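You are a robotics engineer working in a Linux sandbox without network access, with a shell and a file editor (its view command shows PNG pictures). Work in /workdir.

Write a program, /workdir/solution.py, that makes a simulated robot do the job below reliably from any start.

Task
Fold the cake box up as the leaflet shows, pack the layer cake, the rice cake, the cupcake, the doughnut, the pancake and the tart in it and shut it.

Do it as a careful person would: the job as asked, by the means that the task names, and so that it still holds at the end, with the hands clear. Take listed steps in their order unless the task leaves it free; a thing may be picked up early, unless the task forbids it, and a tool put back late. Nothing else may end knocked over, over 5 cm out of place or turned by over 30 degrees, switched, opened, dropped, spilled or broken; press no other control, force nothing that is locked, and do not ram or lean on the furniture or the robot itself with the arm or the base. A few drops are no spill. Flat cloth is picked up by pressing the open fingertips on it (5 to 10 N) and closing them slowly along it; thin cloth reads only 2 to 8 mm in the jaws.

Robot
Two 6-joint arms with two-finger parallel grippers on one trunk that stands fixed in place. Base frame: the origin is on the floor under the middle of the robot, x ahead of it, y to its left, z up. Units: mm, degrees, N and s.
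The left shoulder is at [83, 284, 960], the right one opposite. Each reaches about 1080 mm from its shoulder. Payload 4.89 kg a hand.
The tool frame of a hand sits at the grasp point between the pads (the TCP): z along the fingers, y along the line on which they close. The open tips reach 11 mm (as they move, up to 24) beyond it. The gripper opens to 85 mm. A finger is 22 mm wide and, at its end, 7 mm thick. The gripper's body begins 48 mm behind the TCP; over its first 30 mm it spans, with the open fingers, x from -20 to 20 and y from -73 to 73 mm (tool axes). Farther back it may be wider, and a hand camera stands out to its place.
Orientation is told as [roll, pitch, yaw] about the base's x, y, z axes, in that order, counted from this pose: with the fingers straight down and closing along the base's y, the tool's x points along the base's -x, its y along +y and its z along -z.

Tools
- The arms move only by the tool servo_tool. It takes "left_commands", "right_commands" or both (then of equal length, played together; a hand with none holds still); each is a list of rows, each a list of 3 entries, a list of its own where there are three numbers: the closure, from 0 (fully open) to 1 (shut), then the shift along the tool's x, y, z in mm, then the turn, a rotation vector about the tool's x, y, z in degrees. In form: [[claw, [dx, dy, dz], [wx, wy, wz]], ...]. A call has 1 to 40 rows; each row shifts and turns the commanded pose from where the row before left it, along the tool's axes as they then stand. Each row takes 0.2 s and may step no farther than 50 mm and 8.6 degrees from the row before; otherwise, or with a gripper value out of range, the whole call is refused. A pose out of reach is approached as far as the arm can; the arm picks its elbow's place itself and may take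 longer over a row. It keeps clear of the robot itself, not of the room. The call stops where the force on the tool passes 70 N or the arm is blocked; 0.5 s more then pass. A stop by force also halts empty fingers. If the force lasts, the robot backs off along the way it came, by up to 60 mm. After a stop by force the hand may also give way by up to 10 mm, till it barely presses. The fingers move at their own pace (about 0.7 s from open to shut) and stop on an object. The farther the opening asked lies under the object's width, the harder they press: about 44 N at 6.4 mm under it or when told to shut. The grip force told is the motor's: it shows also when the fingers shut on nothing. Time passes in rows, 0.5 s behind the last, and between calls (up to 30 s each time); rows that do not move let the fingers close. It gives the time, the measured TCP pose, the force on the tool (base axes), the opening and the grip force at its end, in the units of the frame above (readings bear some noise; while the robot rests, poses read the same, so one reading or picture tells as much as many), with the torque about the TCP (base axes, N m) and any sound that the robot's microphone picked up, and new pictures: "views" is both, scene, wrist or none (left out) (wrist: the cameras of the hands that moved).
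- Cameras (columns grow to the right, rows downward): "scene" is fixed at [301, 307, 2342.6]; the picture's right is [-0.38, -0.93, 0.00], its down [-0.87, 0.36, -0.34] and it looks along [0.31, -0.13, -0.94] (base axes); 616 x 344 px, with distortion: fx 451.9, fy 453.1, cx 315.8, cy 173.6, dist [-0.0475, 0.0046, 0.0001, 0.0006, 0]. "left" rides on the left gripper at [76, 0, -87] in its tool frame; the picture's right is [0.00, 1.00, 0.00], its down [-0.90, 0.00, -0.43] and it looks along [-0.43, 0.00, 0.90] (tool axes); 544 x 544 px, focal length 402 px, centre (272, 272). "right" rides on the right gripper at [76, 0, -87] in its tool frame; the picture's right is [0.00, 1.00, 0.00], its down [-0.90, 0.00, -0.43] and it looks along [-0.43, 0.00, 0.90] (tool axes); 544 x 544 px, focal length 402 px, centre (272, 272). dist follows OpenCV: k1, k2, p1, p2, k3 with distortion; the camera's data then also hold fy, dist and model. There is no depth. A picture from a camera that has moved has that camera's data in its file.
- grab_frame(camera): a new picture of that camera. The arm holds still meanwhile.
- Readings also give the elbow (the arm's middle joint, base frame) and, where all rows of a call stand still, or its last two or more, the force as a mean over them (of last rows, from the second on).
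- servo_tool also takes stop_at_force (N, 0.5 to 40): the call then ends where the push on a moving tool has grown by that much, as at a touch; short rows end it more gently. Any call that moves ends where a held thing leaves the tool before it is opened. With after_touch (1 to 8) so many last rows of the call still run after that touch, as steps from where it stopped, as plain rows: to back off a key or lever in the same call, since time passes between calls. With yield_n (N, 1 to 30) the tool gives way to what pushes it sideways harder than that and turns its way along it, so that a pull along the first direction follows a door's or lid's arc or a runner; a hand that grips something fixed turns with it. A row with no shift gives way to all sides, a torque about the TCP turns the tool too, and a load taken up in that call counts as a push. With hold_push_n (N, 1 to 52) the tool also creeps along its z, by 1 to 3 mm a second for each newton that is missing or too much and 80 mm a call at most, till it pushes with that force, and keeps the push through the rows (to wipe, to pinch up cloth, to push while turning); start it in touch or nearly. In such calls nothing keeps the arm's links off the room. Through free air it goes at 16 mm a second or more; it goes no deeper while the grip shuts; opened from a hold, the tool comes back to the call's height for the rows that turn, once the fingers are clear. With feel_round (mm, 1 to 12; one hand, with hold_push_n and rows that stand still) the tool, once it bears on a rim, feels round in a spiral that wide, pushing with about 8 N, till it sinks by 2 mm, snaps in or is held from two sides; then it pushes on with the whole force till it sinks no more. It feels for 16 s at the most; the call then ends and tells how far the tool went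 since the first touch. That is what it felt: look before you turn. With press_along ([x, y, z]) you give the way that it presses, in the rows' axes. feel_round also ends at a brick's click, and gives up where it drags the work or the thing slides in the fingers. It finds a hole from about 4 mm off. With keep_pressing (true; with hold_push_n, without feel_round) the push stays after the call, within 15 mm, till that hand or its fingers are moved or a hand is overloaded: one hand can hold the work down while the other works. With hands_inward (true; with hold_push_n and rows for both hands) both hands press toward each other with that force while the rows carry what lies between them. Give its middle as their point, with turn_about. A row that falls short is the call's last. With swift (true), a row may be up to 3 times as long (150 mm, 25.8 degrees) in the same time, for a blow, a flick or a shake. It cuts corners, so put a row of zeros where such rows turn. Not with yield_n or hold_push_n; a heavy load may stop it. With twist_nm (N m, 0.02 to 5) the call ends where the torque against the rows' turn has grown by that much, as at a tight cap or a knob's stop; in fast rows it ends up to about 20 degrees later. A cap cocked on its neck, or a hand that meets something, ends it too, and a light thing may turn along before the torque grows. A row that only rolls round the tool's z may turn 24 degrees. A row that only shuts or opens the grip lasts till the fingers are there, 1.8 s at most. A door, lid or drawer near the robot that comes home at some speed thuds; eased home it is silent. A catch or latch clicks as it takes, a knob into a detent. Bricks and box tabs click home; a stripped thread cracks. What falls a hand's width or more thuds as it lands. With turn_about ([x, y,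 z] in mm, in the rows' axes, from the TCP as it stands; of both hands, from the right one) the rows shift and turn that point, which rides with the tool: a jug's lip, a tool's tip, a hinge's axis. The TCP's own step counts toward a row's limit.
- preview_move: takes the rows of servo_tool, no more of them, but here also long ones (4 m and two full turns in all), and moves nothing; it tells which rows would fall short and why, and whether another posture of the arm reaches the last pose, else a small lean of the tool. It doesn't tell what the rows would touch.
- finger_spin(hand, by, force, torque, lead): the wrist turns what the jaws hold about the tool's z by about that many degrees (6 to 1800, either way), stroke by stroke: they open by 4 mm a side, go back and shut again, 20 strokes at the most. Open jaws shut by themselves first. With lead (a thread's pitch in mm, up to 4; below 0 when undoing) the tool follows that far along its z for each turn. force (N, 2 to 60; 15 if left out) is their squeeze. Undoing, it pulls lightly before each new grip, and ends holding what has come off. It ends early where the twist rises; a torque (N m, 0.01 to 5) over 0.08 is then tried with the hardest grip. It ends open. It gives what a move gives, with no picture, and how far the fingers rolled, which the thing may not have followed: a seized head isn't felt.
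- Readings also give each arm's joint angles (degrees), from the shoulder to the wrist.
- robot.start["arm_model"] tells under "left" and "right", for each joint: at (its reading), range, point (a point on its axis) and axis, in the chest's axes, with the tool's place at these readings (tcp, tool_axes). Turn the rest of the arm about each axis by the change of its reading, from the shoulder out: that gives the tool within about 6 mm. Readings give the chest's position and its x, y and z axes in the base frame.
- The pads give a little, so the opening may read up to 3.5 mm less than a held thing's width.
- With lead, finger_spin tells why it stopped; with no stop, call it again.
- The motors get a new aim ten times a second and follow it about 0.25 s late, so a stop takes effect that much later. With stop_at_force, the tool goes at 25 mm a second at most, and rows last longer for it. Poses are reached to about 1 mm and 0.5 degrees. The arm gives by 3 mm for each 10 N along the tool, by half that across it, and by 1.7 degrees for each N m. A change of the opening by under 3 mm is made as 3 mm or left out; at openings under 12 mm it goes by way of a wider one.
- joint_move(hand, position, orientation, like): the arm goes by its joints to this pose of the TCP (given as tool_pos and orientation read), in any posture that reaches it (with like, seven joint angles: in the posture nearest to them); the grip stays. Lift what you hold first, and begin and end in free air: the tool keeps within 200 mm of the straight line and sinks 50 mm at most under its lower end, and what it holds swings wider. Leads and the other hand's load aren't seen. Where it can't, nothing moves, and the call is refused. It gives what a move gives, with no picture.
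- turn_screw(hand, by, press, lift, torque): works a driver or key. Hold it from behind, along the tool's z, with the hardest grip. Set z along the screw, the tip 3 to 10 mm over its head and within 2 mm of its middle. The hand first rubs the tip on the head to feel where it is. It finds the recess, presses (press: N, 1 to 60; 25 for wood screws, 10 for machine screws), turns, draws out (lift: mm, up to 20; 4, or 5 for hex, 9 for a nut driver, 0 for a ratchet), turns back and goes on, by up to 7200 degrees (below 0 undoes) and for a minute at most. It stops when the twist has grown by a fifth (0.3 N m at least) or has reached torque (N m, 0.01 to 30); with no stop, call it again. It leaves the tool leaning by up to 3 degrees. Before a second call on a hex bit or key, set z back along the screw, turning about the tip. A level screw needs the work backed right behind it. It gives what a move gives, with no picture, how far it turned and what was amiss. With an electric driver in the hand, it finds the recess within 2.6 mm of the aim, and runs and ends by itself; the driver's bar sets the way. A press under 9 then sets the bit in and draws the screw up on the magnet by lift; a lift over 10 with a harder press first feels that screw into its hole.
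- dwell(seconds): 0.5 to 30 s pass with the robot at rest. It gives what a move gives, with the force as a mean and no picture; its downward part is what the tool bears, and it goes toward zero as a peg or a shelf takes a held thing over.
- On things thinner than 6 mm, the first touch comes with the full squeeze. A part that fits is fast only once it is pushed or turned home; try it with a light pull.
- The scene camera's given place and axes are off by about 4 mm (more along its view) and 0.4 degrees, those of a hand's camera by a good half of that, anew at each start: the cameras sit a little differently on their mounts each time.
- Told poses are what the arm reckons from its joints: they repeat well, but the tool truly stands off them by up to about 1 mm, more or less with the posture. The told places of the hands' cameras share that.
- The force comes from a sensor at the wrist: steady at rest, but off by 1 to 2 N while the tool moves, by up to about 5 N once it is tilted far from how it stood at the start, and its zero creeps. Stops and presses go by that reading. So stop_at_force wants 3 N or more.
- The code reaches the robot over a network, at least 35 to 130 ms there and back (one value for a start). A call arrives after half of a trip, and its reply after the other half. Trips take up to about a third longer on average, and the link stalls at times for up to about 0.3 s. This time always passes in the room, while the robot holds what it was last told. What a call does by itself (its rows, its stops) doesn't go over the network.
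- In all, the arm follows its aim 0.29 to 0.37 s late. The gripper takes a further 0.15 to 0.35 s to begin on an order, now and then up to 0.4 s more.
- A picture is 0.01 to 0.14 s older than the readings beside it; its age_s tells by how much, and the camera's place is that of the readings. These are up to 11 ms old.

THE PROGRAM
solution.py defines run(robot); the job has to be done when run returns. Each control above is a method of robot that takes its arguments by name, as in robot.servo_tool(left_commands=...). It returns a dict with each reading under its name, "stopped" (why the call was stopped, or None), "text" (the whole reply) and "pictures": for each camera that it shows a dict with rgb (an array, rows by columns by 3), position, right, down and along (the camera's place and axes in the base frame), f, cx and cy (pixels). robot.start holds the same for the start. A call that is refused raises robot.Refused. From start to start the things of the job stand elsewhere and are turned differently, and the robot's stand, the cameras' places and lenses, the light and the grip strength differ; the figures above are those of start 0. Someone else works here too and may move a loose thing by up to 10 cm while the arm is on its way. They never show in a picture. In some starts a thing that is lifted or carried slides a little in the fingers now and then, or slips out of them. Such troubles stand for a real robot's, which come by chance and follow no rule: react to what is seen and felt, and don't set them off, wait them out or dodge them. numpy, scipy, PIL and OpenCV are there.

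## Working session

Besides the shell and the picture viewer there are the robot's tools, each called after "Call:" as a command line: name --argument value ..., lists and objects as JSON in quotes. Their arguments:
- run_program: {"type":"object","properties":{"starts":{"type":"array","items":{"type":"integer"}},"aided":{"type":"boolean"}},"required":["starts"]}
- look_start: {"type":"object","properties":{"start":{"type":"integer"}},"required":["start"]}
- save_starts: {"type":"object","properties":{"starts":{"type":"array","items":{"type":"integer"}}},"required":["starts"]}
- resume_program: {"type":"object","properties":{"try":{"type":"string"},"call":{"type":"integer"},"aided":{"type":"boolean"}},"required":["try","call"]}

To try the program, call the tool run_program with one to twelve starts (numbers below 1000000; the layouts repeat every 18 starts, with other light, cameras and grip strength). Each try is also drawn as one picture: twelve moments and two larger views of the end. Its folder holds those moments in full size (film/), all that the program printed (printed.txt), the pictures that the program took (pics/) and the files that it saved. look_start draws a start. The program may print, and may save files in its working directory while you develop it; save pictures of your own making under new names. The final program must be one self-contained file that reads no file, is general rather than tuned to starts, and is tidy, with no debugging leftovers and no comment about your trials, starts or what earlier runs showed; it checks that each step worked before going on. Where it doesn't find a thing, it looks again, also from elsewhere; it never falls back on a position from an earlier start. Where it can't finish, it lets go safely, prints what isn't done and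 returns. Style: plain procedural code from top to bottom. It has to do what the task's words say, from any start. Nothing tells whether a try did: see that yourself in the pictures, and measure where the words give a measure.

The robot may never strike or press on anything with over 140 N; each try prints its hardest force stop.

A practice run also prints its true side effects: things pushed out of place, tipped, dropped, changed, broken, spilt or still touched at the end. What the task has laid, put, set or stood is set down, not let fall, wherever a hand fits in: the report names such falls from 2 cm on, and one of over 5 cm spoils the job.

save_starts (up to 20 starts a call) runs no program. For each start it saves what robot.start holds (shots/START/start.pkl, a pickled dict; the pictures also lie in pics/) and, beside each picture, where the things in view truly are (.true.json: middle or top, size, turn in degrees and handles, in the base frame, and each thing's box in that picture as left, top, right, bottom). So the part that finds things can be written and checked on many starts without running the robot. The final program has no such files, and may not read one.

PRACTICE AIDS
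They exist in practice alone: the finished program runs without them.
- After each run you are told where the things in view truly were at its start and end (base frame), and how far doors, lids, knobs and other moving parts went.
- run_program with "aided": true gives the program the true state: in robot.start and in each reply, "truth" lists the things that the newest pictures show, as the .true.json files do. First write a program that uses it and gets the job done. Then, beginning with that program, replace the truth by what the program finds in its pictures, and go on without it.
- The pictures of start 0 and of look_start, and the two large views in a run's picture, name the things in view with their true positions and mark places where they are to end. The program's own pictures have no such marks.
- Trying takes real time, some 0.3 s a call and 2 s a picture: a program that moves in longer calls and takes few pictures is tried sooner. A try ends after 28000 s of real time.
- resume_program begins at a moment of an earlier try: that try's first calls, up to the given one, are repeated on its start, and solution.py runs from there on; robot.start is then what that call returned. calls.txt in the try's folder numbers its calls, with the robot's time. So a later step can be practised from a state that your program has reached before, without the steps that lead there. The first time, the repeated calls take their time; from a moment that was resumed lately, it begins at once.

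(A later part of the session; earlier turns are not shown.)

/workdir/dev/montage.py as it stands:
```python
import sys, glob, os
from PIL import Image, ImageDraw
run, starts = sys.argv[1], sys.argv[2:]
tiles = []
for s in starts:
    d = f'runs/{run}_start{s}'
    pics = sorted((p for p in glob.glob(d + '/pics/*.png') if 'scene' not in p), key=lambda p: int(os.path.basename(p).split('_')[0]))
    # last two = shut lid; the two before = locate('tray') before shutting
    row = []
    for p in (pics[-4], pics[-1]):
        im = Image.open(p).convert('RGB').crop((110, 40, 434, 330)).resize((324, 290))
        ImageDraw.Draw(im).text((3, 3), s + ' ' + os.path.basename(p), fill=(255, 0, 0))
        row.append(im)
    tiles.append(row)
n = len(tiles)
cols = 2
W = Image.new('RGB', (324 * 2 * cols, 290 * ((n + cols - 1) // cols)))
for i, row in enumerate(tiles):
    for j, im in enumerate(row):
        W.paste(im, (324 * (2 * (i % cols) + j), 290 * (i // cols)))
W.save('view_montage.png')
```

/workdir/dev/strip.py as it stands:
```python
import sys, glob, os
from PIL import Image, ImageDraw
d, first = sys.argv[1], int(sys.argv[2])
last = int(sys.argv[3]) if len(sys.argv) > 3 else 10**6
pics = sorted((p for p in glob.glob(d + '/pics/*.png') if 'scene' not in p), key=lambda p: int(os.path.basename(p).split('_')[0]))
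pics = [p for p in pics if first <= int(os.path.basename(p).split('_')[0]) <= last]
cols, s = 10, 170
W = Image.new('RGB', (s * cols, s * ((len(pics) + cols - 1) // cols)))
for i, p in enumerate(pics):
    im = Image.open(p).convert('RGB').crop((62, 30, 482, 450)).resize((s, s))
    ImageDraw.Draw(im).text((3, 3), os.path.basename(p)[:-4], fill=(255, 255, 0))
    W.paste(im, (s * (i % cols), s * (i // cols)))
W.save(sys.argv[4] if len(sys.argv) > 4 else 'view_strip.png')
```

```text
truly, at the start (base frame, mm): cake box middle [822.0, -41.0, 741.0], turned 7.0 degrees; layer cake middle [873.0, 411.0, 765.0], turned -8.0 degrees; cake box inside top [822.0, -39.0, 743.0], turned 7.0 degrees; rice cake middle [876.0, -476.0, 765.0], turned -12.0 degrees; cupcake middle [899.0, 492.0, 767.0], turned -20.0 degrees; doughnut middle [907.0, -397.0, 760.0], turned -24.0 degrees; pancake middle [925.0, 573.0, 761.0], turned -5.0 degrees; tart middle [938.0, -318.0, 761.0], turned -9.0 degrees; cake box left front ear middle [716.0, -163.0, 741.0], turned to -0.0 degrees (shut 90.0, open 0.0); cake box left side middle [702.0, -56.0, 741.0], turned to 0.0 degrees (shut 90.0, open 0.0); cake box inner wall middle [843.0, -200.0, 741.0], turned to 0.0 degrees (shut 90.0, open 0.0); cake box wall top middle [839.0, -173.0, 741.0], turned to -0.0 degrees (shut 90.0, open 0.0); cake box front wall middle [836.0, -146.0, 741.0], turned to -0.0 degrees (shut 90.0, open 0.0); cake box left back ear middle [689.0, 48.0, 741.0], turned to 0.0 degrees (shut 90.0, open 0.0); leaf board middle [907.0, -397.0, 745.0], turned -19.0 degrees; cake box right front ear middle [955.0, -132.0, 741.0], turned to -0.0 degrees (shut 90.0, open 0.0)
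truly, at the end (base frame, mm): cake box middle [707.0, -70.0, 741.0], turned 1.0 degrees; layer cake middle [656.0, -105.0, 758.0], turned -89.0 degrees; cake box inside top [707.0, -69.0, 743.0], turned 1.0 degrees; rice cake middle [758.0, -103.0, 758.0], turned -89.0 degrees; cupcake middle [706.0, -100.0, 760.0], turned -24.0 degrees; doughnut middle [653.0, -42.0, 753.0], turned -25.0 degrees; pancake middle [706.0, -33.0, 754.0], turned -88.0 degrees; tart middle [760.0, -39.0, 754.0], turned -13.0 degrees; cake box wall top middle [709.0, -149.0, 790.0], turned to 88.1 degrees (shut 90.0, open 0.0); leaf board middle [907.0, -397.0, 745.0], turned -19.0 degrees; cake box front wall middle [709.0, -152.0, 766.0], turned to 89.4 degrees (shut 90.0, open 0.0); cake box back wall middle [706.0, 12.0, 766.0], turned to 87.6 degrees (shut 90.0, open 0.0); cake box inner wall middle [709.0, -145.0, 766.0], turned to 91.0 degrees (shut 90.0, open 0.0); cake box lid flap middle [709.0, -141.0, 765.0], turned to 85.7 degrees (shut 90.0, open 0.0); cake box left back ear middle [636.0, 6.0, 766.0], turned to 90.0 degrees (shut 90.0, open 0.0); cake box right back ear middle [775.0, 9.0, 766.0], turned to 90.6 degrees (shut 90.0, open 0.0)
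truly, parts that move: cake box left front ear turns from 90 (shut) to 0 (open) degrees: -0 at the start, -31.2 to 157.7 on the way, 89.6 at the end; cake box left side turns from 90 (shut) to 0 (open) degrees: 0 at the start, -0.4 to 147.4 on the way, 89.5 at the end; cake box inner wall turns from 90 (shut) to 0 (open) degrees: 0 at the start, 0 to 108.3 on the way, 91 at the end; cake box wall top turns from 90 (shut) to 0 (open) degrees: -0 at the start, -0 to 97.8 on the way, 88.1 at the end; cake box front wall turns from 90 (shut) to 0 (open) degrees: -0 at the start, -0 to 90.5 on the way, 89.4 at the end; cake box left back ear turns from 90 (shut) to 0 (open) degrees: 0 at the start, -31.1 to 162.6 on the way, 90 at the end; cake box right front ear turns from 90 (shut) to 0 (open) degrees: -0 at the start, -27.9 to 155.8 on the way, 89.6 at the end; cake box left lid wing turns from 90 (shut) to 0 (open) degrees: 0 at the start, -0.9 to 162.6 on the way, 95.3 at the end
The box is folded, packed and shut.

start 161: the program ran to its end; ended at 858 s after 406 calls; force stops 0; side effects: none; picture: runs/081_start161/film.png
truly, at the start (base frame, mm): cake box middle [831.0, 92.0, 741.0], turned 176.0 degrees; layer cake middle [880.0, 560.0, 765.0], turned 138.0 degrees; cake box inside top [831.0, 90.0, 743.0], turned 176.0 degrees; rice cake middle [865.0, -367.0, 765.0], turned -167.0 degrees; cupcake middle [813.0, 508.0, 767.0], turned 126.0 degrees; doughnut middle [869.0, -452.0, 760.0], turned -179.0 degrees; pancake middle [746.0, 455.0, 761.0], turned 141.0 degrees; tart middle [874.0, -537.0, 761.0], turned -164.0 degrees; cake box right front ear middle [719.0, 208.0, 741.0], turned to -0.0 degrees (shut 90.0, open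 0.0); cake box inner wall middle [843.0, 251.0, 741.0], turned to 0.0 degrees (shut 90.0, open 0.0); cake box right lid wing middle [705.0, -108.0, 741.0], turned to 0.0 degrees (shut 90.0, open 0.0); cake box wall top middle [841.0, 225.0, 741.0], turned to -0.0 degrees (shut 90.0, open 0.0); cake box front wall middle [839.0, 197.0, 741.0], turned to -0.0 degrees (shut 90.0, open 0.0); cake box right side middle [711.0, 101.0, 741.0], turned to 0.0 degrees (shut 90.0, open 0.0); leaf board middle [813.0, 508.0, 745.0], turned 131.0 degrees; cake box right back ear middle [703.0, -4.0, 741.0], turned to 0.0 degrees (shut 90.0, open 0.0)
truly, at the end (base frame, mm): cake box middle [706.0, 73.0, 741.0], turned 180.0 degrees; cake box inside top [706.0, 72.0, 743.0], turned 180.0 degrees; leaf board middle [813.0, 508.0, 745.0], turned 131.0 degrees; cake box wall top middle [707.0, 152.0, 790.0], turned to 86.5 degrees (shut 90.0, open 0.0); cake box front wall middle [707.0, 155.0, 766.0], turned to 89.4 degrees (shut 90.0, open 0.0); cake box back wall middle [706.0, -9.0, 766.0], turned to 87.8 degrees (shut 90.0, open 0.0); cake box inner wall middle [707.0, 148.0, 766.0], turned to 92.6 degrees (shut 90.0, open 0.0); cake box right front ear middle [639.0, 152.0, 766.0], turned to 89.6 degrees (shut 90.0, open 0.0); cake box lid flap middle [707.0, 144.0, 766.0], turned to 86.0 degrees (shut 90.0, open 0.0); cake box right back ear middle [636.0, -5.0, 766.0], turned to 89.4 degrees (shut 90.0, open 0.0); leaf board middle [869.0, -452.0, 745.0], turned -174.0 degrees; cake box lid middle [706.0, 67.0, 787.0], turned to 93.8 degrees (shut 90.0, open 0.0); cake box right lid wing middle [616.0, 70.0, 769.0], turned to 95.6 degrees (shut 90.0, open 0.0); cake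 box right side middle [609.0, 74.0, 766.0], turned to 89.5 degrees (shut 90.0, open 0.0); cake box left lid wing middle [796.0, 69.0, 769.0], turned to 95.3 degrees (shut 90.0, open 0.0); cake box left side middle [803.0, 73.0, 766.0], turned to 89.5 degrees (shut 90.0, open 0.0)
truly, parts that move: cake box right front ear turns from 90 (shut) to 0 (open) degrees: -0 at the start, -34.4 to 156 on the way, 89.6 at the end; cake box inner wall turns from 90 (shut) to 0 (open) degrees: 0 at the start, 0 to 108.6 on the way, 92.6 at the end; cake box right lid wing turns from 90 (shut) to 0 (open) degrees: 0 at the start, 0 to 163.5 on the way, 95.6 at the end; cake box wall top turns from 90 (shut) to 0 (open) degrees: -0 at the start, -0 to 97.8 on the way, 86.5 at the end; cake box front wall turns from 90 (shut) to 0 (open) degrees: -0 at the start, -0 to 90.5 on the way, 89.4 at the end; cake box right side turns from 90 (shut) to 0 (open) degrees: 0 at the start, -0.4 to 148.1 on the way, 89.5 at the end; cake box right back ear turns from 90 (shut) to 0 (open) degrees: 0 at the start, -34.3 to 161.7 on the way, 89.4 at the end; cake box lid flap turns from 90 (shut) to 0 (open) degrees: 0 at the start, 0 to 105.6 on the way, 86 at the end
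The box is folded, packed and shut.

start 162: the program ran to its end; ended at 931 s after 443 calls; force stops 0; side effects: none; picture: runs/081_start162/film.png
truly, at the start (base frame, mm): cake box middle [842.0, 8.0, 741.0], turned 17.0 degrees; layer cake middle [879.0, 631.0, 765.0], turned 155.0 degrees; cake box inside top [841.0, 10.0, 743.0], turned 17.0 degrees; rice cake middle [758.0, -331.0, 765.0], turned -52.0 degrees; cupcake middle [831.0, 561.0, 767.0], turned 143.0 degrees; doughnut middle [833.0, -290.0, 760.0], turned -64.0 degrees; pancake middle [782.0, 491.0, 761.0], turned 158.0 degrees; tart middle [908.0, -250.0, 761.0], turned -49.0 degrees; cake box left lid wing middle [674.0, 175.0, 741.0], turned to 0.0 degrees (shut 90.0, open 0.0); cake box lid flap middle [751.0, 297.0, 741.0], turned to 0.0 degrees (shut 90.0, open 0.0); cake box lid middle [780.0, 205.0, 741.0], turned to 0.0 degrees (shut 90.0, open 0.0)
truly, at the end (base frame, mm): cake box middle [707.0, -55.0, 741.0], turned 0.0 degrees; layer cake middle [756.0, -89.0, 758.0], turned 90.0 degrees; cake box inside top [707.0, -53.0, 743.0], turned 0.0 degrees; rice cake middle [656.0, -88.0, 758.0], turned -90.0 degrees; cupcake middle [706.0, -84.0, 760.0], turned 134.0 degrees; doughnut middle [653.0, -24.0, 753.0], turned -74.0 degrees; pancake middle [705.0, -18.0, 754.0], turned 90.0 degrees; tart middle [761.0, -24.0, 754.0], turned -60.0 degrees; leaf board middle [833.0, -290.0, 745.0], turned -59.0 degrees; cake box wall top middle [707.0, -134.0, 789.0], turned to 92.6 degrees (shut 90.0, open 0.0); cake box front wall middle [707.0, -137.0, 766.0], turned to 89.4 degrees (shut 90.0, open 0.0); cake box back wall middle [706.0, 27.0, 766.0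], turned to 87.8 degrees (shut 90.0, open 0.0); cake box inner wall middle [707.0, -130.0, 766.0], turned to 86.5 degrees (shut 90.0, open 0.0); cake box lid flap middle [707.0, -125.0, 765.0], turned to 85.7 degrees (shut 90.0, open 0.0); cake box left back ear middle [637.0, 22.0, 765.0], turned to 92.4 degrees (shut 90.0, open 0.0); cake box right back ear middle [776.0, 22.0, 766.0], turned to 92.4 degrees (shut 90.0, open 0.0)
truly, parts that move: cake box left lid wing turns from 90 (shut) to 0 (open) degrees: 0 at the start, -0.6 to 162.5 on the way, 95.3 at the end; cake box lid flap turns from 90 (shut) to 0 (open) degrees: 0 at the start, 0 to 103.6 on the way, 85.7 at the end; cake box lid turns from 90 (shut) to 0 (open) degrees: 0 at the start, -1.3 to 94 on the way, 94 at the end; cake box left back ear turns from 90 (shut) to 0 (open) degrees: 0 at the start, -32.2 to 159.2 on the way, 92.4 at the end; cake box left front ear turns from 90 (shut) to 0 (open) degrees: -0 at the start, -32.3 to 156.7 on the way, 89.6 at the end; cake box left side turns from 90 (shut) to 0 (open) degrees: 0 at the start, 0 to 147.6 on the way, 89.9 at the end; cake box back wall turns from 90 (shut) to 0 (open) degrees: -0 at the start, -0 to 90.7 on the way, 87.8 at the end; cake box front wall turns from 90 (shut) to 0 (open) degrees: -0 at the start, -0 to 90.5 on the way, 89.4 at the end
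The box is folded, packed and shut.

start 163: the program ran to its end; ended at 840 s after 371 calls; force stops 0; side effects: none; picture: runs/081_start163/film.png
truly, at the start (base frame, mm): cake box middle [784.0, 136.0, 741.0], turned 169.0 degrees; layer cake middle [862.0, 413.0, 765.0], turned 65.0 degrees; cake box inside top [783.0, 134.0, 743.0], turned 169.0 degrees; cupcake middle [792.0, 461.0, 767.0], turned 53.0 degrees; doughnut middle [882.0, -307.0, 760.0], turned -85.0 degrees; pancake middle [722.0, 510.0, 761.0], turned 68.0 degrees; tart middle [967.0, -296.0, 761.0], turned -70.0 degrees; cake box right front ear middle [685.0, 264.0, 741.0], turned to -0.0 degrees (shut 90.0, open 0.0); cake box inner wall middle [813.0, 293.0, 741.0], turned to 0.0 degrees (shut 90.0, open 0.0); cake box wall top middle [808.0, 267.0, 741.0], turned to -0.0 degrees (shut 90.0, open 0.0); cake box front wall middle [803.0, 240.0, 741.0], turned to -0.0 degrees (shut 90.0, open 0.0); leaf board middle [792.0, 461.0, 745.0], turned 58.0 degrees; cake box right side middle [665.0, 158.0, 741.0], turned to 0.0 degrees (shut 90.0, open 0.0); cake box left front ear middle [922.0, 220.0, 741.0], turned to -0.0 degrees (shut 90.0, open 0.0); cake box right back ear middle [646.0, 55.0, 741.0], turned to 0.0 degrees (shut 90.0, open 0.0); cake box left side middle [902.0, 114.0, 741.0], turned to 0.0 degrees (shut 90.0, open 0.0)
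truly, at the end (base frame, mm): cake box middle [706.0, 75.0, 741.0], turned -180.0 degrees; cake box inside top [706.0, 74.0, 743.0], turned -180.0 degrees; leaf board middle [792.0, 461.0, 745.0], turned 58.0 degrees; cake box wall top middle [706.0, 154.0, 789.0], turned to 93.6 degrees (shut 90.0, open 0.0); leaf board middle [882.0, -308.0, 745.0], turned -80.0 degrees; cake box front wall middle [706.0, 157.0, 766.0], turned to 89.4 degrees (shut 90.0, open 0.0); cake box back wall middle [706.0, -7.0, 766.0], turned to 87.5 degrees (shut 90.0, open 0.0); cake box inner wall middle [706.0, 150.0, 765.0], turned to 85.5 degrees (shut 90.0, open 0.0); cake box right front ear middle [638.0, 154.0, 765.0], turned to 89.6 degrees (shut 90.0, open 0.0); cake box lid flap middle [706.0, 146.0, 765.0], turned to 85.3 degrees (shut 90.0, open 0.0); cake box right back ear middle [637.0, -3.0, 765.0], turned to 89.5 degrees (shut 90.0, open 0.0); cake box lid middle [706.0, 68.0, 787.0], turned to 94.4 degrees (shut 90.0, open 0.0); cake box right lid wing middle [615.0, 71.0, 768.0], turned to 94.8 degrees (shut 90.0, open 0.0); cake box right side middle [609.0, 75.0, 766.0], turned to 90.2 degrees (shut 90.0, open 0.0); cake box left lid wing middle [796.0, 71.0, 768.0], turned to 94.8 degrees (shut 90.0, open 0.0); cake box left side middle [802.0, 76.0, 766.0], turned to 89.9 degrees (shut 90.0, open 0.0)
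truly, parts that move: cake box right front ear turns from 90 (shut) to 0 (open) degrees: -0 at the start, -44.1 to 156.4 on the way, 89.6 at the end; cake box inner wall turns from 90 (shut) to 0 (open) degrees: 0 at the start, 0 to 109.4 on the way, 85.5 at the end; cake box wall top turns from 90 (shut) to 0 (open) degrees: -0 at the start, -0 to 98.1 on the way, 93.6 at the end; cake box front wall turns from 90 (shut) to 0 (open) degrees: -0 at the start, -0 to 90.5 on the way, 89.4 at the end; cake box right side turns from 90 (shut) to 0 (open) degrees: 0 at the start, -0.7 to 150.4 on the way, 90.2 at the end; cake box left front ear turns from 90 (shut) to 0 (open) degrees: -0 at the start, -31.4 to 156 on the way, 89.6 at the end; cake box right back ear turns from 90 (shut) to 0 (open) degrees: 0 at the start, -44 to 161.5 on the way, 89.5 at the end; cake box left side turns from 90 (shut) to 0 (open) degrees: 0 at the start, 0 to 147.5 on the way, 89.9 at the end
The box is folded, packed and shut.

start 164: the program ran to its end; ended at 845 s after 390 calls; force stops 0; side effects: none; picture: runs/081_start164/film.png
truly, at the start (base frame, mm): cake box middle [838.0, 115.0, 741.0], turned 154.0 degrees; layer cake middle [810.0, 428.0, 765.0], turned -34.0 degrees; cake box inside top [837.0, 114.0, 743.0], turned 154.0 degrees; rice cake middle [746.0, -427.0, 765.0], turned -20.0 degrees; cupcake middle [868.0, 490.0, 767.0], turned -46.0 degrees; doughnut middle [788.0, -353.0, 760.0], turned -32.0 degrees; pancake middle [927.0, 552.0, 761.0], turned -31.0 degrees; tart middle [829.0, -278.0, 761.0], turned -17.0 degrees; cake box right front ear middle [777.0, 264.0, 741.0], turned to -0.0 degrees (shut 90.0, open 0.0);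 cake box right lid wing middle [647.0, -25.0, 741.0], turned to 0.0 degrees (shut 90.0, open 0.0); cake box lid flap middle [706.0, -157.0, 741.0], turned to 0.0 degrees (shut 90.0, open 0.0); cake box right side middle [729.0, 168.0, 741.0], turned to 0.0 degrees (shut 90.0, open 0.0); cake box lid middle [748.0, -70.0, 741.0], turned to 0.0 degrees (shut 90.0, open 0.0); leaf board middle [868.0, 490.0, 745.0], turned -41.0 degrees; cake box right back ear middle [684.0, 73.0, 741.0], turned to 0.0 degrees (shut 90.0, open 0.0); cake box wall top middle [896.0, 235.0, 741.0], turned to -0.0 degrees (shut 90.0, open 0.0)
truly, at the end (base frame, mm): cake box inside top [757.0, 131.0, 743.0], turned 179.0 degrees; leaf board middle [868.0, 490.0, 745.0], turned -41.0 degrees; leaf board middle [788.0, -353.0, 745.0], turned -27.0 degrees; cake box wall top middle [758.0, 211.0, 789.0], turned to 93.2 degrees (shut 90.0, open 0.0); cake box front wall middle [758.0, 214.0, 766.0], turned to 89.4 degrees (shut 90.0, open 0.0); cake box back wall middle [756.0, 50.0, 766.0], turned to 87.5 degrees (shut 90.0, open 0.0); cake box inner wall middle [758.0, 207.0, 766.0], turned to 85.9 degrees (shut 90.0, open 0.0); cake box right front ear middle [691.0, 212.0, 766.0], turned to 89.6 degrees (shut 90.0, open 0.0); cake box lid flap middle [758.0, 203.0, 765.0], turned to 85.5 degrees (shut 90.0, open 0.0); cake box lid middle [757.0, 126.0, 787.0], turned to 94.2 degrees (shut 90.0, open 0.0); cake box right lid wing middle [667.0, 130.0, 769.0], turned to 95.4 degrees (shut 90.0, open 0.0); cake box right side middle [661.0, 134.0, 766.0], turned to 89.9 degrees (shut 90.0, open 0.0); cake box left lid wing middle [847.0, 127.0, 769.0], turned to 94.7 degrees (shut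 90.0, open 0.0); cake box left side middle [854.0, 131.0, 766.0], turned to 89.7 degrees (shut 90.0, open 0.0)
truly, parts that move: cake box right front ear turns from 90 (shut) to 0 (open) degrees: -0 at the start, -36.1 to 159.3 on the way, 89.6 at the end; cake box right lid wing turns from 90 (shut) to 0 (open) degrees: 0 at the start, 0 to 163.1 on the way, 95.4 at the end; cake box lid flap turns from 90 (shut) to 0 (open) degrees: 0 at the start, 0 to 104.6 on the way, 85.5 at the end; cake box right side turns from 90 (shut) to 0 (open) degrees: 0 at the start, -0.3 to 148.5 on the way, 89.9 at the end; cake box lid turns from 90 (shut) to 0 (open) degrees: 0 at the start, -1.4 to 94.2 on the way, 94.2 at the end; cake box right back ear turns from 90 (shut) to 0 (open) degrees: 0 at the start, -36 to 163.2 on the way, 89.4 at the end; cake box wall top turns from 90 (shut) to 0 (open) degrees: -0 at the start, -0 to 98.1 on the way, 93.2 at the end; cake box back wall turns from 90 (shut) to 0 (open) degrees: -0 at the start, -0 to 90.7 on the way, 87.5 at the end
The box is folded, packed and shut.

start 165: the program ran to its end; ended at 858 s after 392 calls; force stops 0; side effects: none; picture: runs/081_start165/film.png
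truly, at the start (base frame, mm): cake box middle [738.0, -48.0, 741.0], turned 176.0 degrees; layer cake middle [772.0, 440.0, 765.0], turned -129.0 degrees; cake box inside top [738.0, -50.0, 743.0], turned 176.0 degrees; rice cake middle [963.0, -575.0, 765.0], turned 41.0 degrees; cupcake middle [828.0, 376.0, 767.0], turned -141.0 degrees; doughnut middle [918.0, -502.0, 760.0], turned 29.0 degrees; pancake middle [885.0, 312.0, 761.0], turned -126.0 degrees; tart middle [874.0, -430.0, 761.0], turned 44.0 degrees; cake box lid flap middle [717.0, -349.0, 741.0], turned to 0.0 degrees (shut 90.0, open 0.0); cake box lid middle [724.0, -254.0, 741.0], turned to 0.0 degrees (shut 90.0, open 0.0); cake box right lid wing middle [614.0, -249.0, 741.0], turned to 0.0 degrees (shut 90.0, open 0.0); cake box inner wall middle [749.0, 112.0, 741.0], turned to 0.0 degrees (shut 90.0, open 0.0); cake box left lid wing middle [834.0, -264.0, 741.0], turned to 0.0 degrees (shut 90.0, open 0.0); leaf board middle [828.0, 376.0, 745.0], turned -136.0 degrees; cake box wall top middle [747.0, 85.0, 741.0], turned to -0.0 degrees (shut 90.0, open 0.0); cake box back wall middle [731.0, -153.0, 741.0], turned to -0.0 degrees (shut 90.0, open 0.0)
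truly, at the end (base frame, mm): cake box middle [707.0, 59.0, 741.0], turned 179.0 degrees; cake box inside top [707.0, 57.0, 743.0], turned 179.0 degrees; leaf board middle [828.0, 376.0, 745.0], turned -136.0 degrees; cake box wall top middle [709.0, 137.0, 789.0], turned to 94.4 degrees (shut 90.0, open 0.0); cake box front wall middle [709.0, 141.0, 766.0], turned to 89.4 degrees (shut 90.0, open 0.0); cake box back wall middle [706.0, -24.0, 766.0], turned to 88.0 degrees (shut 90.0, open 0.0); cake box inner wall middle [709.0, 133.0, 765.0], turned to 84.8 degrees (shut 90.0, open 0.0); cake box right front ear middle [642.0, 138.0, 765.0], turned to 89.6 degrees (shut 90.0, open 0.0); cake box lid flap middle [709.0, 129.0, 764.0], turned to 85.5 degrees (shut 90.0, open 0.0); cake box right back ear middle [637.0, -17.0, 765.0], turned to 93.6 degrees (shut 90.0, open 0.0); cake box lid middle [707.0, 52.0, 786.0], turned to 94.3 degrees (shut 90.0, open 0.0); cake box right side middle [611.0, 60.0, 766.0], turned to 90.1 degrees (shut 90.0, open 0.0); cake box left lid wing middle [798.0, 53.0, 768.0], turned to 95.2 degrees (shut 90.0, open 0.0); leaf board middle [918.0, -502.0, 745.0], turned 34.0 degrees; cake box left side middle [804.0, 57.0, 766.0], turned to 89.7 degrees (shut 90.0, open 0.0)
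truly, parts that move: cake box lid flap turns from 90 (shut) to 0 (open) degrees: 0 at the start, 0 to 103.1 on the way, 85.5 at the end; cake box lid turns from 90 (shut) to 0 (open) degrees: 0 at the start, -1.3 to 94.3 on the way, 94.3 at the end; cake box right lid wing turns from 90 (shut) to 0 (open) degrees: 0 at the start, 0 to 162.6 on the way, 95.4 at the end; cake box inner wall turns from 90 (shut) to 0 (open) degrees: 0 at the start, 0 to 108.3 on the way, 84.8 at the end; cake box left lid wing turns from 90 (shut) to 0 (open) degrees: 0 at the start, 0 to 162.5 on the way, 95.2 at the end; cake box wall top turns from 90 (shut) to 0 (open) degrees: -0 at the start, -0 to 98 on the way, 94.4 at the end; cake box back wall turns from 90 (shut) to 0 (open) degrees: -0 at the start, -0 to 90.7 on the way, 88 at the end; cake box right back ear turns from 90 (shut) to 0 (open) degrees: 0 at the start, -39.6 to 160.6 on the way, 93.6 at the end
The box is folded, packed and shut.

start 166: the program ran to its end; ended at 804 s after 381 calls; force stops 0; side effects: none; picture: runs/081_start166/film.png
truly, at the start (base frame, mm): cake box middle [738.0, 53.0, 741.0], turned 171.0 degrees; layer cake middle [756.0, 562.0, 765.0], turned -133.0 degrees; cake box inside top [737.0, 51.0, 743.0], turned 171.0 degrees; rice cake middle [827.0, -518.0, 765.0], turned 7.0 degrees; cupcake middle [807.0, 494.0, 767.0], turned -145.0 degrees; doughnut middle [831.0, -433.0, 760.0], turned -5.0 degrees; pancake middle [858.0, 426.0, 761.0], turned -130.0 degrees; tart middle [834.0, -348.0, 761.0], turned 10.0 degrees; cake box lid flap middle [690.0, -246.0, 741.0], turned to 0.0 degrees (shut 90.0, open 0.0); cake box lid middle [705.0, -151.0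, 741.0], turned to -0.0 degrees (shut 90.0, open 0.0); cake box right lid wing middle [596.0, -137.0, 741.0], turned to 0.0 degrees (shut 90.0, open 0.0); cake box left lid wing middle [814.0, -172.0, 741.0], turned to 0.0 degrees (shut 90.0, open 0.0); cake box back wall middle [721.0, -52.0, 741.0], turned to -0.0 degrees (shut 90.0, open 0.0); cake box right front ear middle [635.0, 177.0, 741.0], turned to -0.0 degrees (shut 90.0, open 0.0); cake box right back ear middle [602.0, -33.0, 741.0], turned to 0.0 degrees (shut 90.0, open 0.0); leaf board middle [831.0, -433.0, 745.0], turned 0.0 degrees
truly, at the end (base frame, mm): cake box middle [707.0, 67.0, 741.0], turned 179.0 degrees; cake box inside top [707.0, 65.0, 743.0], turned 179.0 degrees; leaf board middle [807.0, 494.0, 745.0], turned -140.0 degrees; cake box wall top middle [707.0, 146.0, 789.0], turned to 94.7 degrees (shut 90.0, open 0.0); leaf board middle [831.0, -433.0, 745.0], turned 0.0 degrees; cake box front wall middle [707.0, 149.0, 766.0], turned to 89.4 degrees (shut 90.0, open 0.0); cake box back wall middle [706.0, -16.0, 766.0], turned to 87.6 degrees (shut 90.0, open 0.0); cake box inner wall middle [707.0, 142.0, 765.0], turned to 84.4 degrees (shut 90.0, open 0.0); cake box right front ear middle [640.0, 146.0, 766.0], turned to 89.6 degrees (shut 90.0, open 0.0); cake box lid flap middle [707.0, 137.0, 765.0], turned to 85.3 degrees (shut 90.0, open 0.0); cake box right back ear middle [637.0, -11.0, 765.0], turned to 90.0 degrees (shut 90.0, open 0.0); cake box lid middle [707.0, 60.0, 787.0], turned to 94.4 degrees (shut 90.0, open 0.0); cake box right lid wing middle [617.0, 63.0, 768.0], turned to 96.6 degrees (shut 90.0, open 0.0); cake box right side middle [610.0, 68.0,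 766.0], turned to 89.9 degrees (shut 90.0, open 0.0); cake box left lid wing middle [797.0, 62.0, 768.0], turned to 95.4 degrees (shut 90.0, open 0.0); cake box left side middle [803.0, 66.0, 766.0], turned to 89.8 degrees (shut 90.0, open 0.0)
truly, parts that move: cake box lid flap turns from 90 (shut) to 0 (open) degrees: 0 at the start, 0 to 103.5 on the way, 85.3 at the end; cake box lid turns from 90 (shut) to 0 (open) degrees: -0 at the start, -1.3 to 94.4 on the way, 94.4 at the end; cake box right lid wing turns from 90 (shut) to 0 (open) degrees: 0 at the start, 0 to 164.9 on the way, 96.6 at the end; cake box left lid wing turns from 90 (shut) to 0 (open) degrees: 0 at the start, 0 to 163 on the way, 95.4 at the end; cake box back wall turns from 90 (shut) to 0 (open) degrees: -0 at the start, -0 to 90.7 on the way, 87.6 at the end; cake box right front ear turns from 90 (shut) to 0 (open) degrees: -0 at the start, -32.9 to 154.5 on the way, 89.6 at the end; cake box right back ear turns from 90 (shut) to 0 (open) degrees: 0 at the start, -32.9 to 161.5 on the way, 90 at the end; cake box right side turns from 90 (shut) to 0 (open) degrees: 0 at the start, 0 to 147.8 on the way, 89.9 at the end
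The box is folded, packed and shut.

start 167: the program ran to its end; ended at 858 s after 399 calls; force stops 0; side effects: none; picture: runs/081_start167/film.png
truly, at the start (base frame, mm): cake box middle [788.0, -121.0, 741.0], turned 10.0 degrees; layer cake middle [885.0, 280.0, 765.0], turned 73.0 degrees; cake box inside top [788.0, -119.0, 743.0], turned 10.0 degrees; rice cake middle [805.0, -437.0, 765.0], turned -86.0 degrees; cupcake middle [809.0, 318.0, 767.0], turned 61.0 degrees; doughnut middle [890.0, -446.0, 760.0], turned -98.0 degrees; pancake middle [733.0, 357.0, 761.0], turned 76.0 degrees; tart middle [975.0, -455.0, 761.0], turned -83.0 degrees; cake box lid flap middle [737.0, 177.0, 741.0], turned to 0.0 degrees (shut 90.0, open 0.0); leaf board middle [809.0, 318.0, 745.0], turned 66.0 degrees; cake box left lid wing middle [644.0, 66.0, 741.0], turned to 0.0 degrees (shut 90.0, open 0.0); cake box lid middle [753.0, 82.0, 741.0], turned to 0.0 degrees (shut 90.0, open 0.0); cake box right lid wing middle [861.0, 104.0, 741.0], turned to 0.0 degrees (shut 90.0, open 0.0); cake box back wall middle [770.0, -17.0, 741.0], turned to -0.0 degrees (shut 90.0, open 0.0); cake box left back ear middle [651.0, -38.0, 741.0], turned to 0.0 degrees (shut 90.0, open 0.0); cake box right back ear middle [889.0, 3.0, 741.0], turned to 0.0 degrees (shut 90.0, open 0.0)
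truly, at the end (base frame, mm): cake box middle [706.0, -78.0, 741.0], turned 0.0 degrees; layer cake middle [755.0, -111.0, 758.0], turned 90.0 degrees; cake box inside top [706.0, -76.0, 743.0], turned 0.0 degrees; rice cake middle [654.0, -112.0, 758.0], turned -90.0 degrees; cupcake middle [704.0, -107.0, 760.0], turned 69.0 degrees; doughnut middle [652.0, -48.0, 753.0], turned -97.0 degrees; pancake middle [704.0, -41.0, 754.0], turned 90.0 degrees; tart middle [759.0, -48.0, 754.0], turned -80.0 degrees; leaf board middle [809.0, 318.0, 745.0], turned 66.0 degrees; cake box wall top middle [706.0, -157.0, 789.0], turned to 94.2 degrees (shut 90.0, open 0.0); leaf board middle [890.0, -446.0, 745.0], turned -93.0 degrees; cake box front wall middle [706.0, -160.0, 766.0], turned to 89.4 degrees (shut 90.0, open 0.0); cake box back wall middle [706.0, 5.0, 766.0], turned to 87.6 degrees (shut 90.0, open 0.0); cake box inner wall middle [706.0, -153.0, 765.0], turned to 84.9 degrees (shut 90.0, open 0.0); cake box left back ear middle [637.0, 0.0, 765.0], turned to 89.5 degrees (shut 90.0, open 0.0); cake box lid flap middle [706.0, -148.0, 763.0], turned to 84.7 degrees (shut 90.0, open 0.0)
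truly, parts that move: cake box lid flap turns from 90 (shut) to 0 (open) degrees: 0 at the start, 0 to 106.2 on the way, 84.7 at the end; cake box left lid wing turns from 90 (shut) to 0 (open) degrees: 0 at the start, 0 to 164 on the way, 95.8 at the end; cake box lid turns from 90 (shut) to 0 (open) degrees: 0 at the start, -1.3 to 94.9 on the way, 94.9 at the end; cake box right lid wing turns from 90 (shut) to 0 (open) degrees: 0 at the start, 0 to 162.6 on the way, 94.9 at the end; cake box back wall turns from 90 (shut) to 0 (open) degrees: -0 at the start, -0 to 90.7 on the way, 87.6 at the end; cake box left back ear turns from 90 (shut) to 0 (open) degrees: 0 at the start, -37.1 to 160.9 on the way, 89.5 at the end; cake box right back ear turns from 90 (shut) to 0 (open) degrees: 0 at the start, -27.9 to 162 on the way, 89.5 at the end; cake box left side turns from 90 (shut) to 0 (open) degrees: 0 at the start, 0 to 148.8 on the way, 90.1 at the end
The box is folded, packed and shut.

start 168: the program ran to its end; ended at 812 s after 377 calls; force stops 0; side effects: none; picture: runs/081_start168/film.png
truly, at the start (base frame, mm): cake box middle [767.0, 5.0, 741.0], turned -161.0 degrees; layer cake middle [711.0, 414.0, 765.0], turned -85.0 degrees; cake box inside top [767.0, 3.0, 743.0], turned -161.0 degrees; rice cake middle [755.0, -373.0, 765.0], turned -153.0 degrees; cupcake middle [796.0, 407.0, 767.0], turned -97.0 degrees; doughnut middle [781.0, -455.0, 760.0], turned -165.0 degrees; pancake middle [881.0, 401.0, 761.0], turned -82.0 degrees; tart middle [807.0, -536.0, 761.0], turned -150.0 degrees; cake box right lid wing middle [729.0, -229.0, 741.0], turned to 0.0 degrees (shut 90.0, open 0.0); leaf board middle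 [781.0, -455.0, 745.0], turned -160.0 degrees; cake box lid flap middle [863.0, -282.0, 741.0], turned to 0.0 degrees (shut 90.0, open 0.0); cake box right back ear middle [686.0, -133.0, 741.0], turned to 0.0 degrees (shut 90.0, open 0.0); cake box lid middle [832.0, -191.0, 741.0], turned to 0.0 degrees (shut 90.0, open 0.0); cake box back wall middle [800.0, -96.0, 741.0], turned to -0.0 degrees (shut 90.0, open 0.0); cake box right side middle [652.0, -34.0, 741.0], turned to 0.0 degrees (shut 90.0, open 0.0); cake box right front ear middle [618.0, 68.0, 741.0], turned to -0.0 degrees (shut 90.0, open 0.0)
truly, at the end (base frame, mm): cake box middle [707.0, 58.0, 741.0], turned 178.0 degrees; cake box inside top [707.0, 57.0, 743.0], turned 178.0 degrees; leaf board middle [796.0, 407.0, 745.0], turned -92.0 degrees; cake box wall top middle [710.0, 137.0, 789.0], turned to 93.6 degrees (shut 90.0, open 0.0); leaf board middle [763.0, -462.0, 745.0], turned -151.0 degrees; cake box front wall middle [710.0, 140.0, 766.0], turned to 89.4 degrees (shut 90.0, open 0.0); cake box back wall middle [704.0, -24.0, 766.0], turned to 87.5 degrees (shut 90.0, open 0.0); cake box inner wall middle [709.0, 133.0, 765.0], turned to 85.5 degrees (shut 90.0, open 0.0); cake box right front ear middle [642.0, 139.0, 765.0], turned to 89.6 degrees (shut 90.0, open 0.0); cake box lid flap middle [709.0, 129.0, 766.0], turned to 85.7 degrees (shut 90.0, open 0.0); cake box right back ear middle [635.0, -18.0, 765.0], turned to 89.8 degrees (shut 90.0, open 0.0); cake box lid middle [707.0, 51.0, 787.0], turned to 94.0 degrees (shut 90.0, open 0.0); cake box right lid wing middle [617.0, 57.0, 769.0], turned to 97.0 degrees (shut 90.0, open 0.0); cake box right side middle [611.0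, 62.0, 766.0], turned to 90.1 degrees (shut 90.0, open 0.0); cake box left lid wing middle [797.0, 51.0, 769.0], turned to 95.0 degrees (shut 90.0, open 0.0); cake box left side middle [804.0, 55.0, 766.0], turned to 89.7 degrees (shut 90.0, open 0.0)
truly, parts that move: cake box right lid wing turns from 90 (shut) to 0 (open) degrees: 0 at the start, 0 to 165.7 on the way, 97 at the end; cake box lid flap turns from 90 (shut) to 0 (open) degrees: 0 at the start, 0 to 103.2 on the way, 85.7 at the end; cake box right back ear turns from 90 (shut) to 0 (open) degrees: 0 at the start, -41.2 to 161.1 on the way, 89.8 at the end; cake box lid turns from 90 (shut) to 0 (open) degrees: 0 at the start, -1.3 to 94 on the way, 94 at the end; cake box back wall turns from 90 (shut) to 0 (open) degrees: -0 at the start, -0 to 90.7 on the way, 87.5 at the end; cake box right side turns from 90 (shut) to 0 (open) degrees: 0 at the start, 0 to 149.7 on the way, 90.1 at the end; cake box right front ear turns from 90 (shut) to 0 (open) degrees: -0 at the start, -41.2 to 157.1 on the way, 89.6 at the end; cake box inner wall turns from 90 (shut) to 0 (open) degrees: 0 at the start, 0 to 109.9 on the way, 85.5 at the end
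The box is folded, packed and shut.
```

```bash
cd /workdir && for n in $(seq 157 168); do echo -n "$n: "; ls runs/081_start$n/pics/*.png | wc -l; done; python3 dev/montage.py 081 157 158 159 161 163 164 165 166 168; ls runs/081_start159/film; python3 dev/strip.py runs/081_start159 0 100 view_strip.png
```

```text
157: 83
158: 76
159: 78
160: 79
161: 77
162: 76
163: 76
164: 80
165: 79
166: 75
167: 75
168: 75
00_0s.png
01_38s.png
02_62s.png
03_112s.png
04_168s.png
05_214s.png
06_301s.png
07_373s.png
08_526s.png
09_730s.png
10_813s.png
11_909s.png
```

View /workdir/view_montage.png

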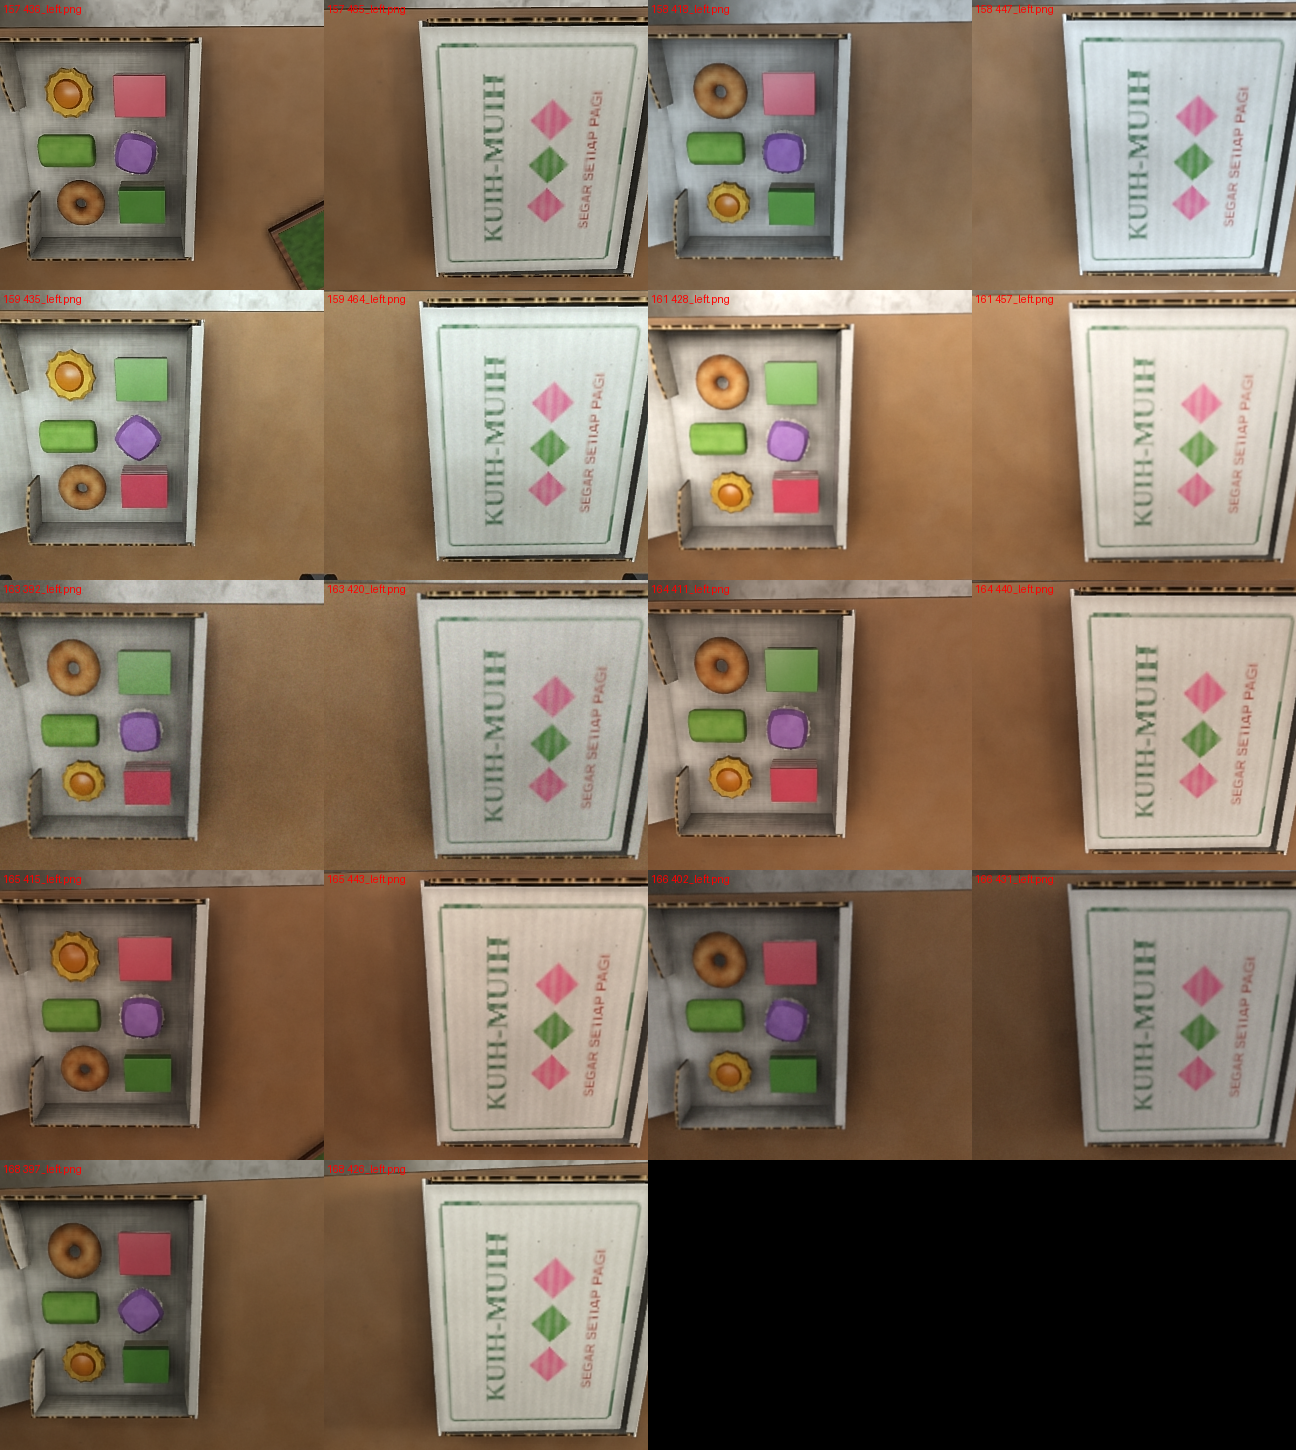

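View /workdir/runs/081_start159/film.png

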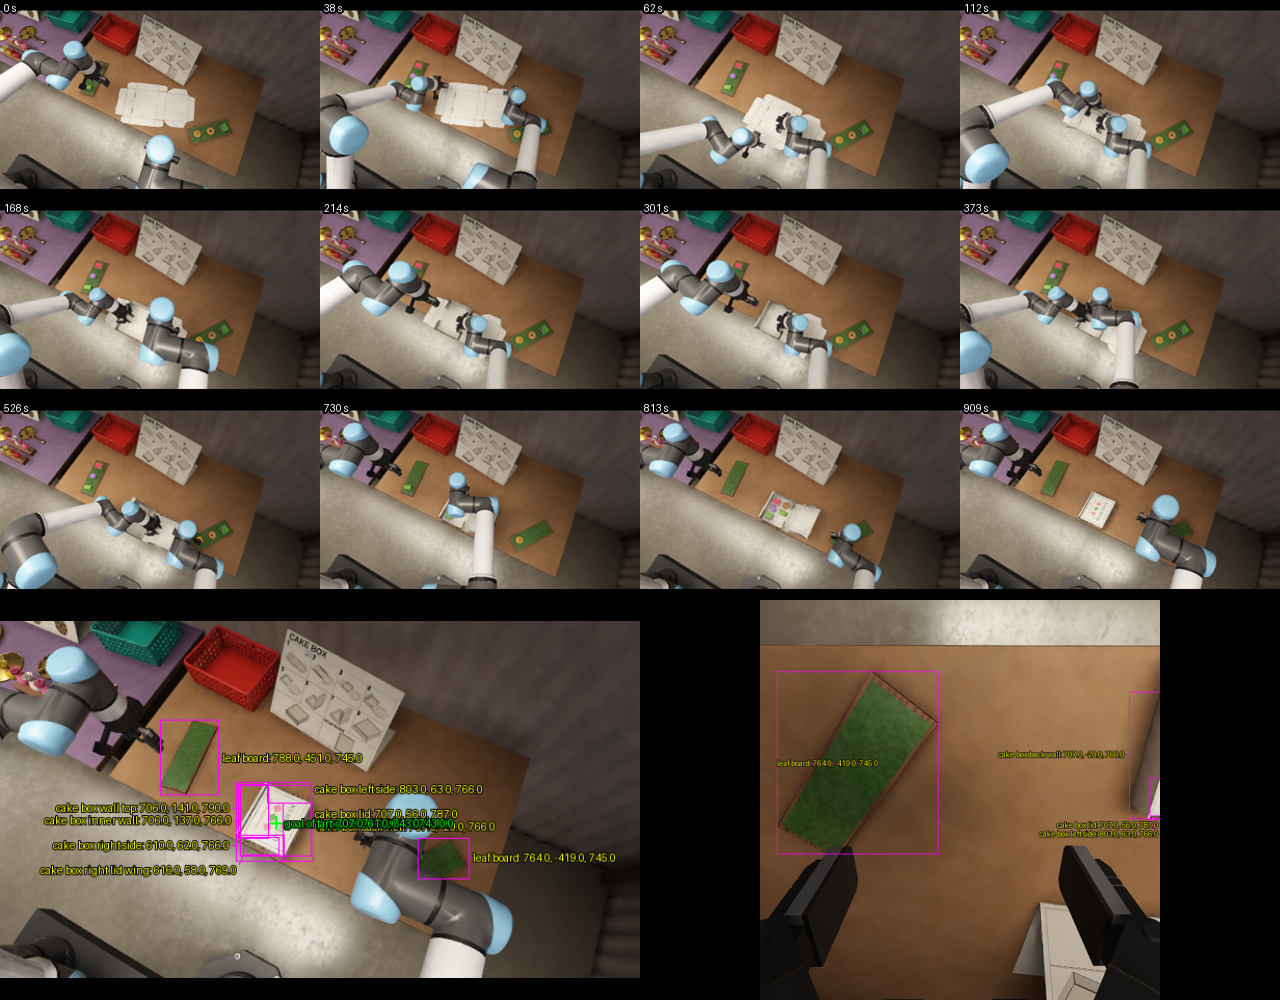

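```bash
cd /workdir && sed -n 1,60p runs/081_start159/calls.txt | cut -c1-160; python3 - <<'E'
from PIL import Image
ims=[Image.open(f'runs/081_start159/film/{n}').convert('RGB') for n in ('00_0s.png','01_38s.png','02_62s.png','03_112s.png')]
print(ims[0].size)
w,h=ims[0].size
W=Image.new('RGB',(1600,1000))
for i,im in enumerate(ims):
    c=im.crop((int(w*.2),int(h*.3),int(w*.8),int(h*.95))).resize((800,500))
    W.paste(c,(800*(i%2),500*(i//2)))
W.save('view_a.png')
E
```

```text
1 1.9 s servo_tool
2 2.0 s grab_frame
3 2.2 s grab_frame
4 3.8 s dwell
5 7.4 s servo_tool
6 7.5 s grab_frame
7 7.6 s grab_frame
8 12.8 s servo_tool
9 12.9 s grab_frame
10 13.1 s grab_frame
11 16.3 s servo_tool
12 16.4 s grab_frame
13 16.5 s grab_frame
14 19.7 s servo_tool
15 21.7 s servo_tool
16 24.1 s servo_tool
17 25.9 s servo_tool
18 28.4 s servo_tool
19 28.6 s grab_frame
20 28.7 s grab_frame
21 31.3 s servo_tool
22 31.4 s grab_frame
23 31.6 s grab_frame
24 34.2 s servo_tool
25 36.2 s servo_tool
26 38.1 s servo_tool
27 44.5 s servo_tool
28 46.1 s servo_tool
29 48.2 s servo_tool
30 48.4 s grab_frame
31 48.5 s grab_frame
32 49.7 s servo_tool
33 49.8 s grab_frame
34 49.9 s grab_frame
35 53.6 s servo_tool
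36 56.9 s servo_tool
37 58.9 s servo_tool
38 59.0 s grab_frame
39 62.5 s servo_tool
40 64.7 s servo_tool
41 67.1 s servo_tool
42 71.7 s servo_tool
43 72.8 s servo_tool
44 79.2 s servo_tool
45 89.8 s dwell
46 92.0 s servo_tool
47 93.4 s dwell
48 96.2 s servo_tool
49 98.0 s servo_tool
50 99.4 s servo_tool
51 104.0 s servo_tool
52 105.2 s servo_tool
53 111.6 s servo_tool
54 122.2 s dwell
55 124.4 s servo_tool
56 125.8 s dwell
57 129.4 s servo_tool
58 132.9 s servo_tool
59 135.0 s dwell
60 137.4 s servo_tool
(640, 400)
```

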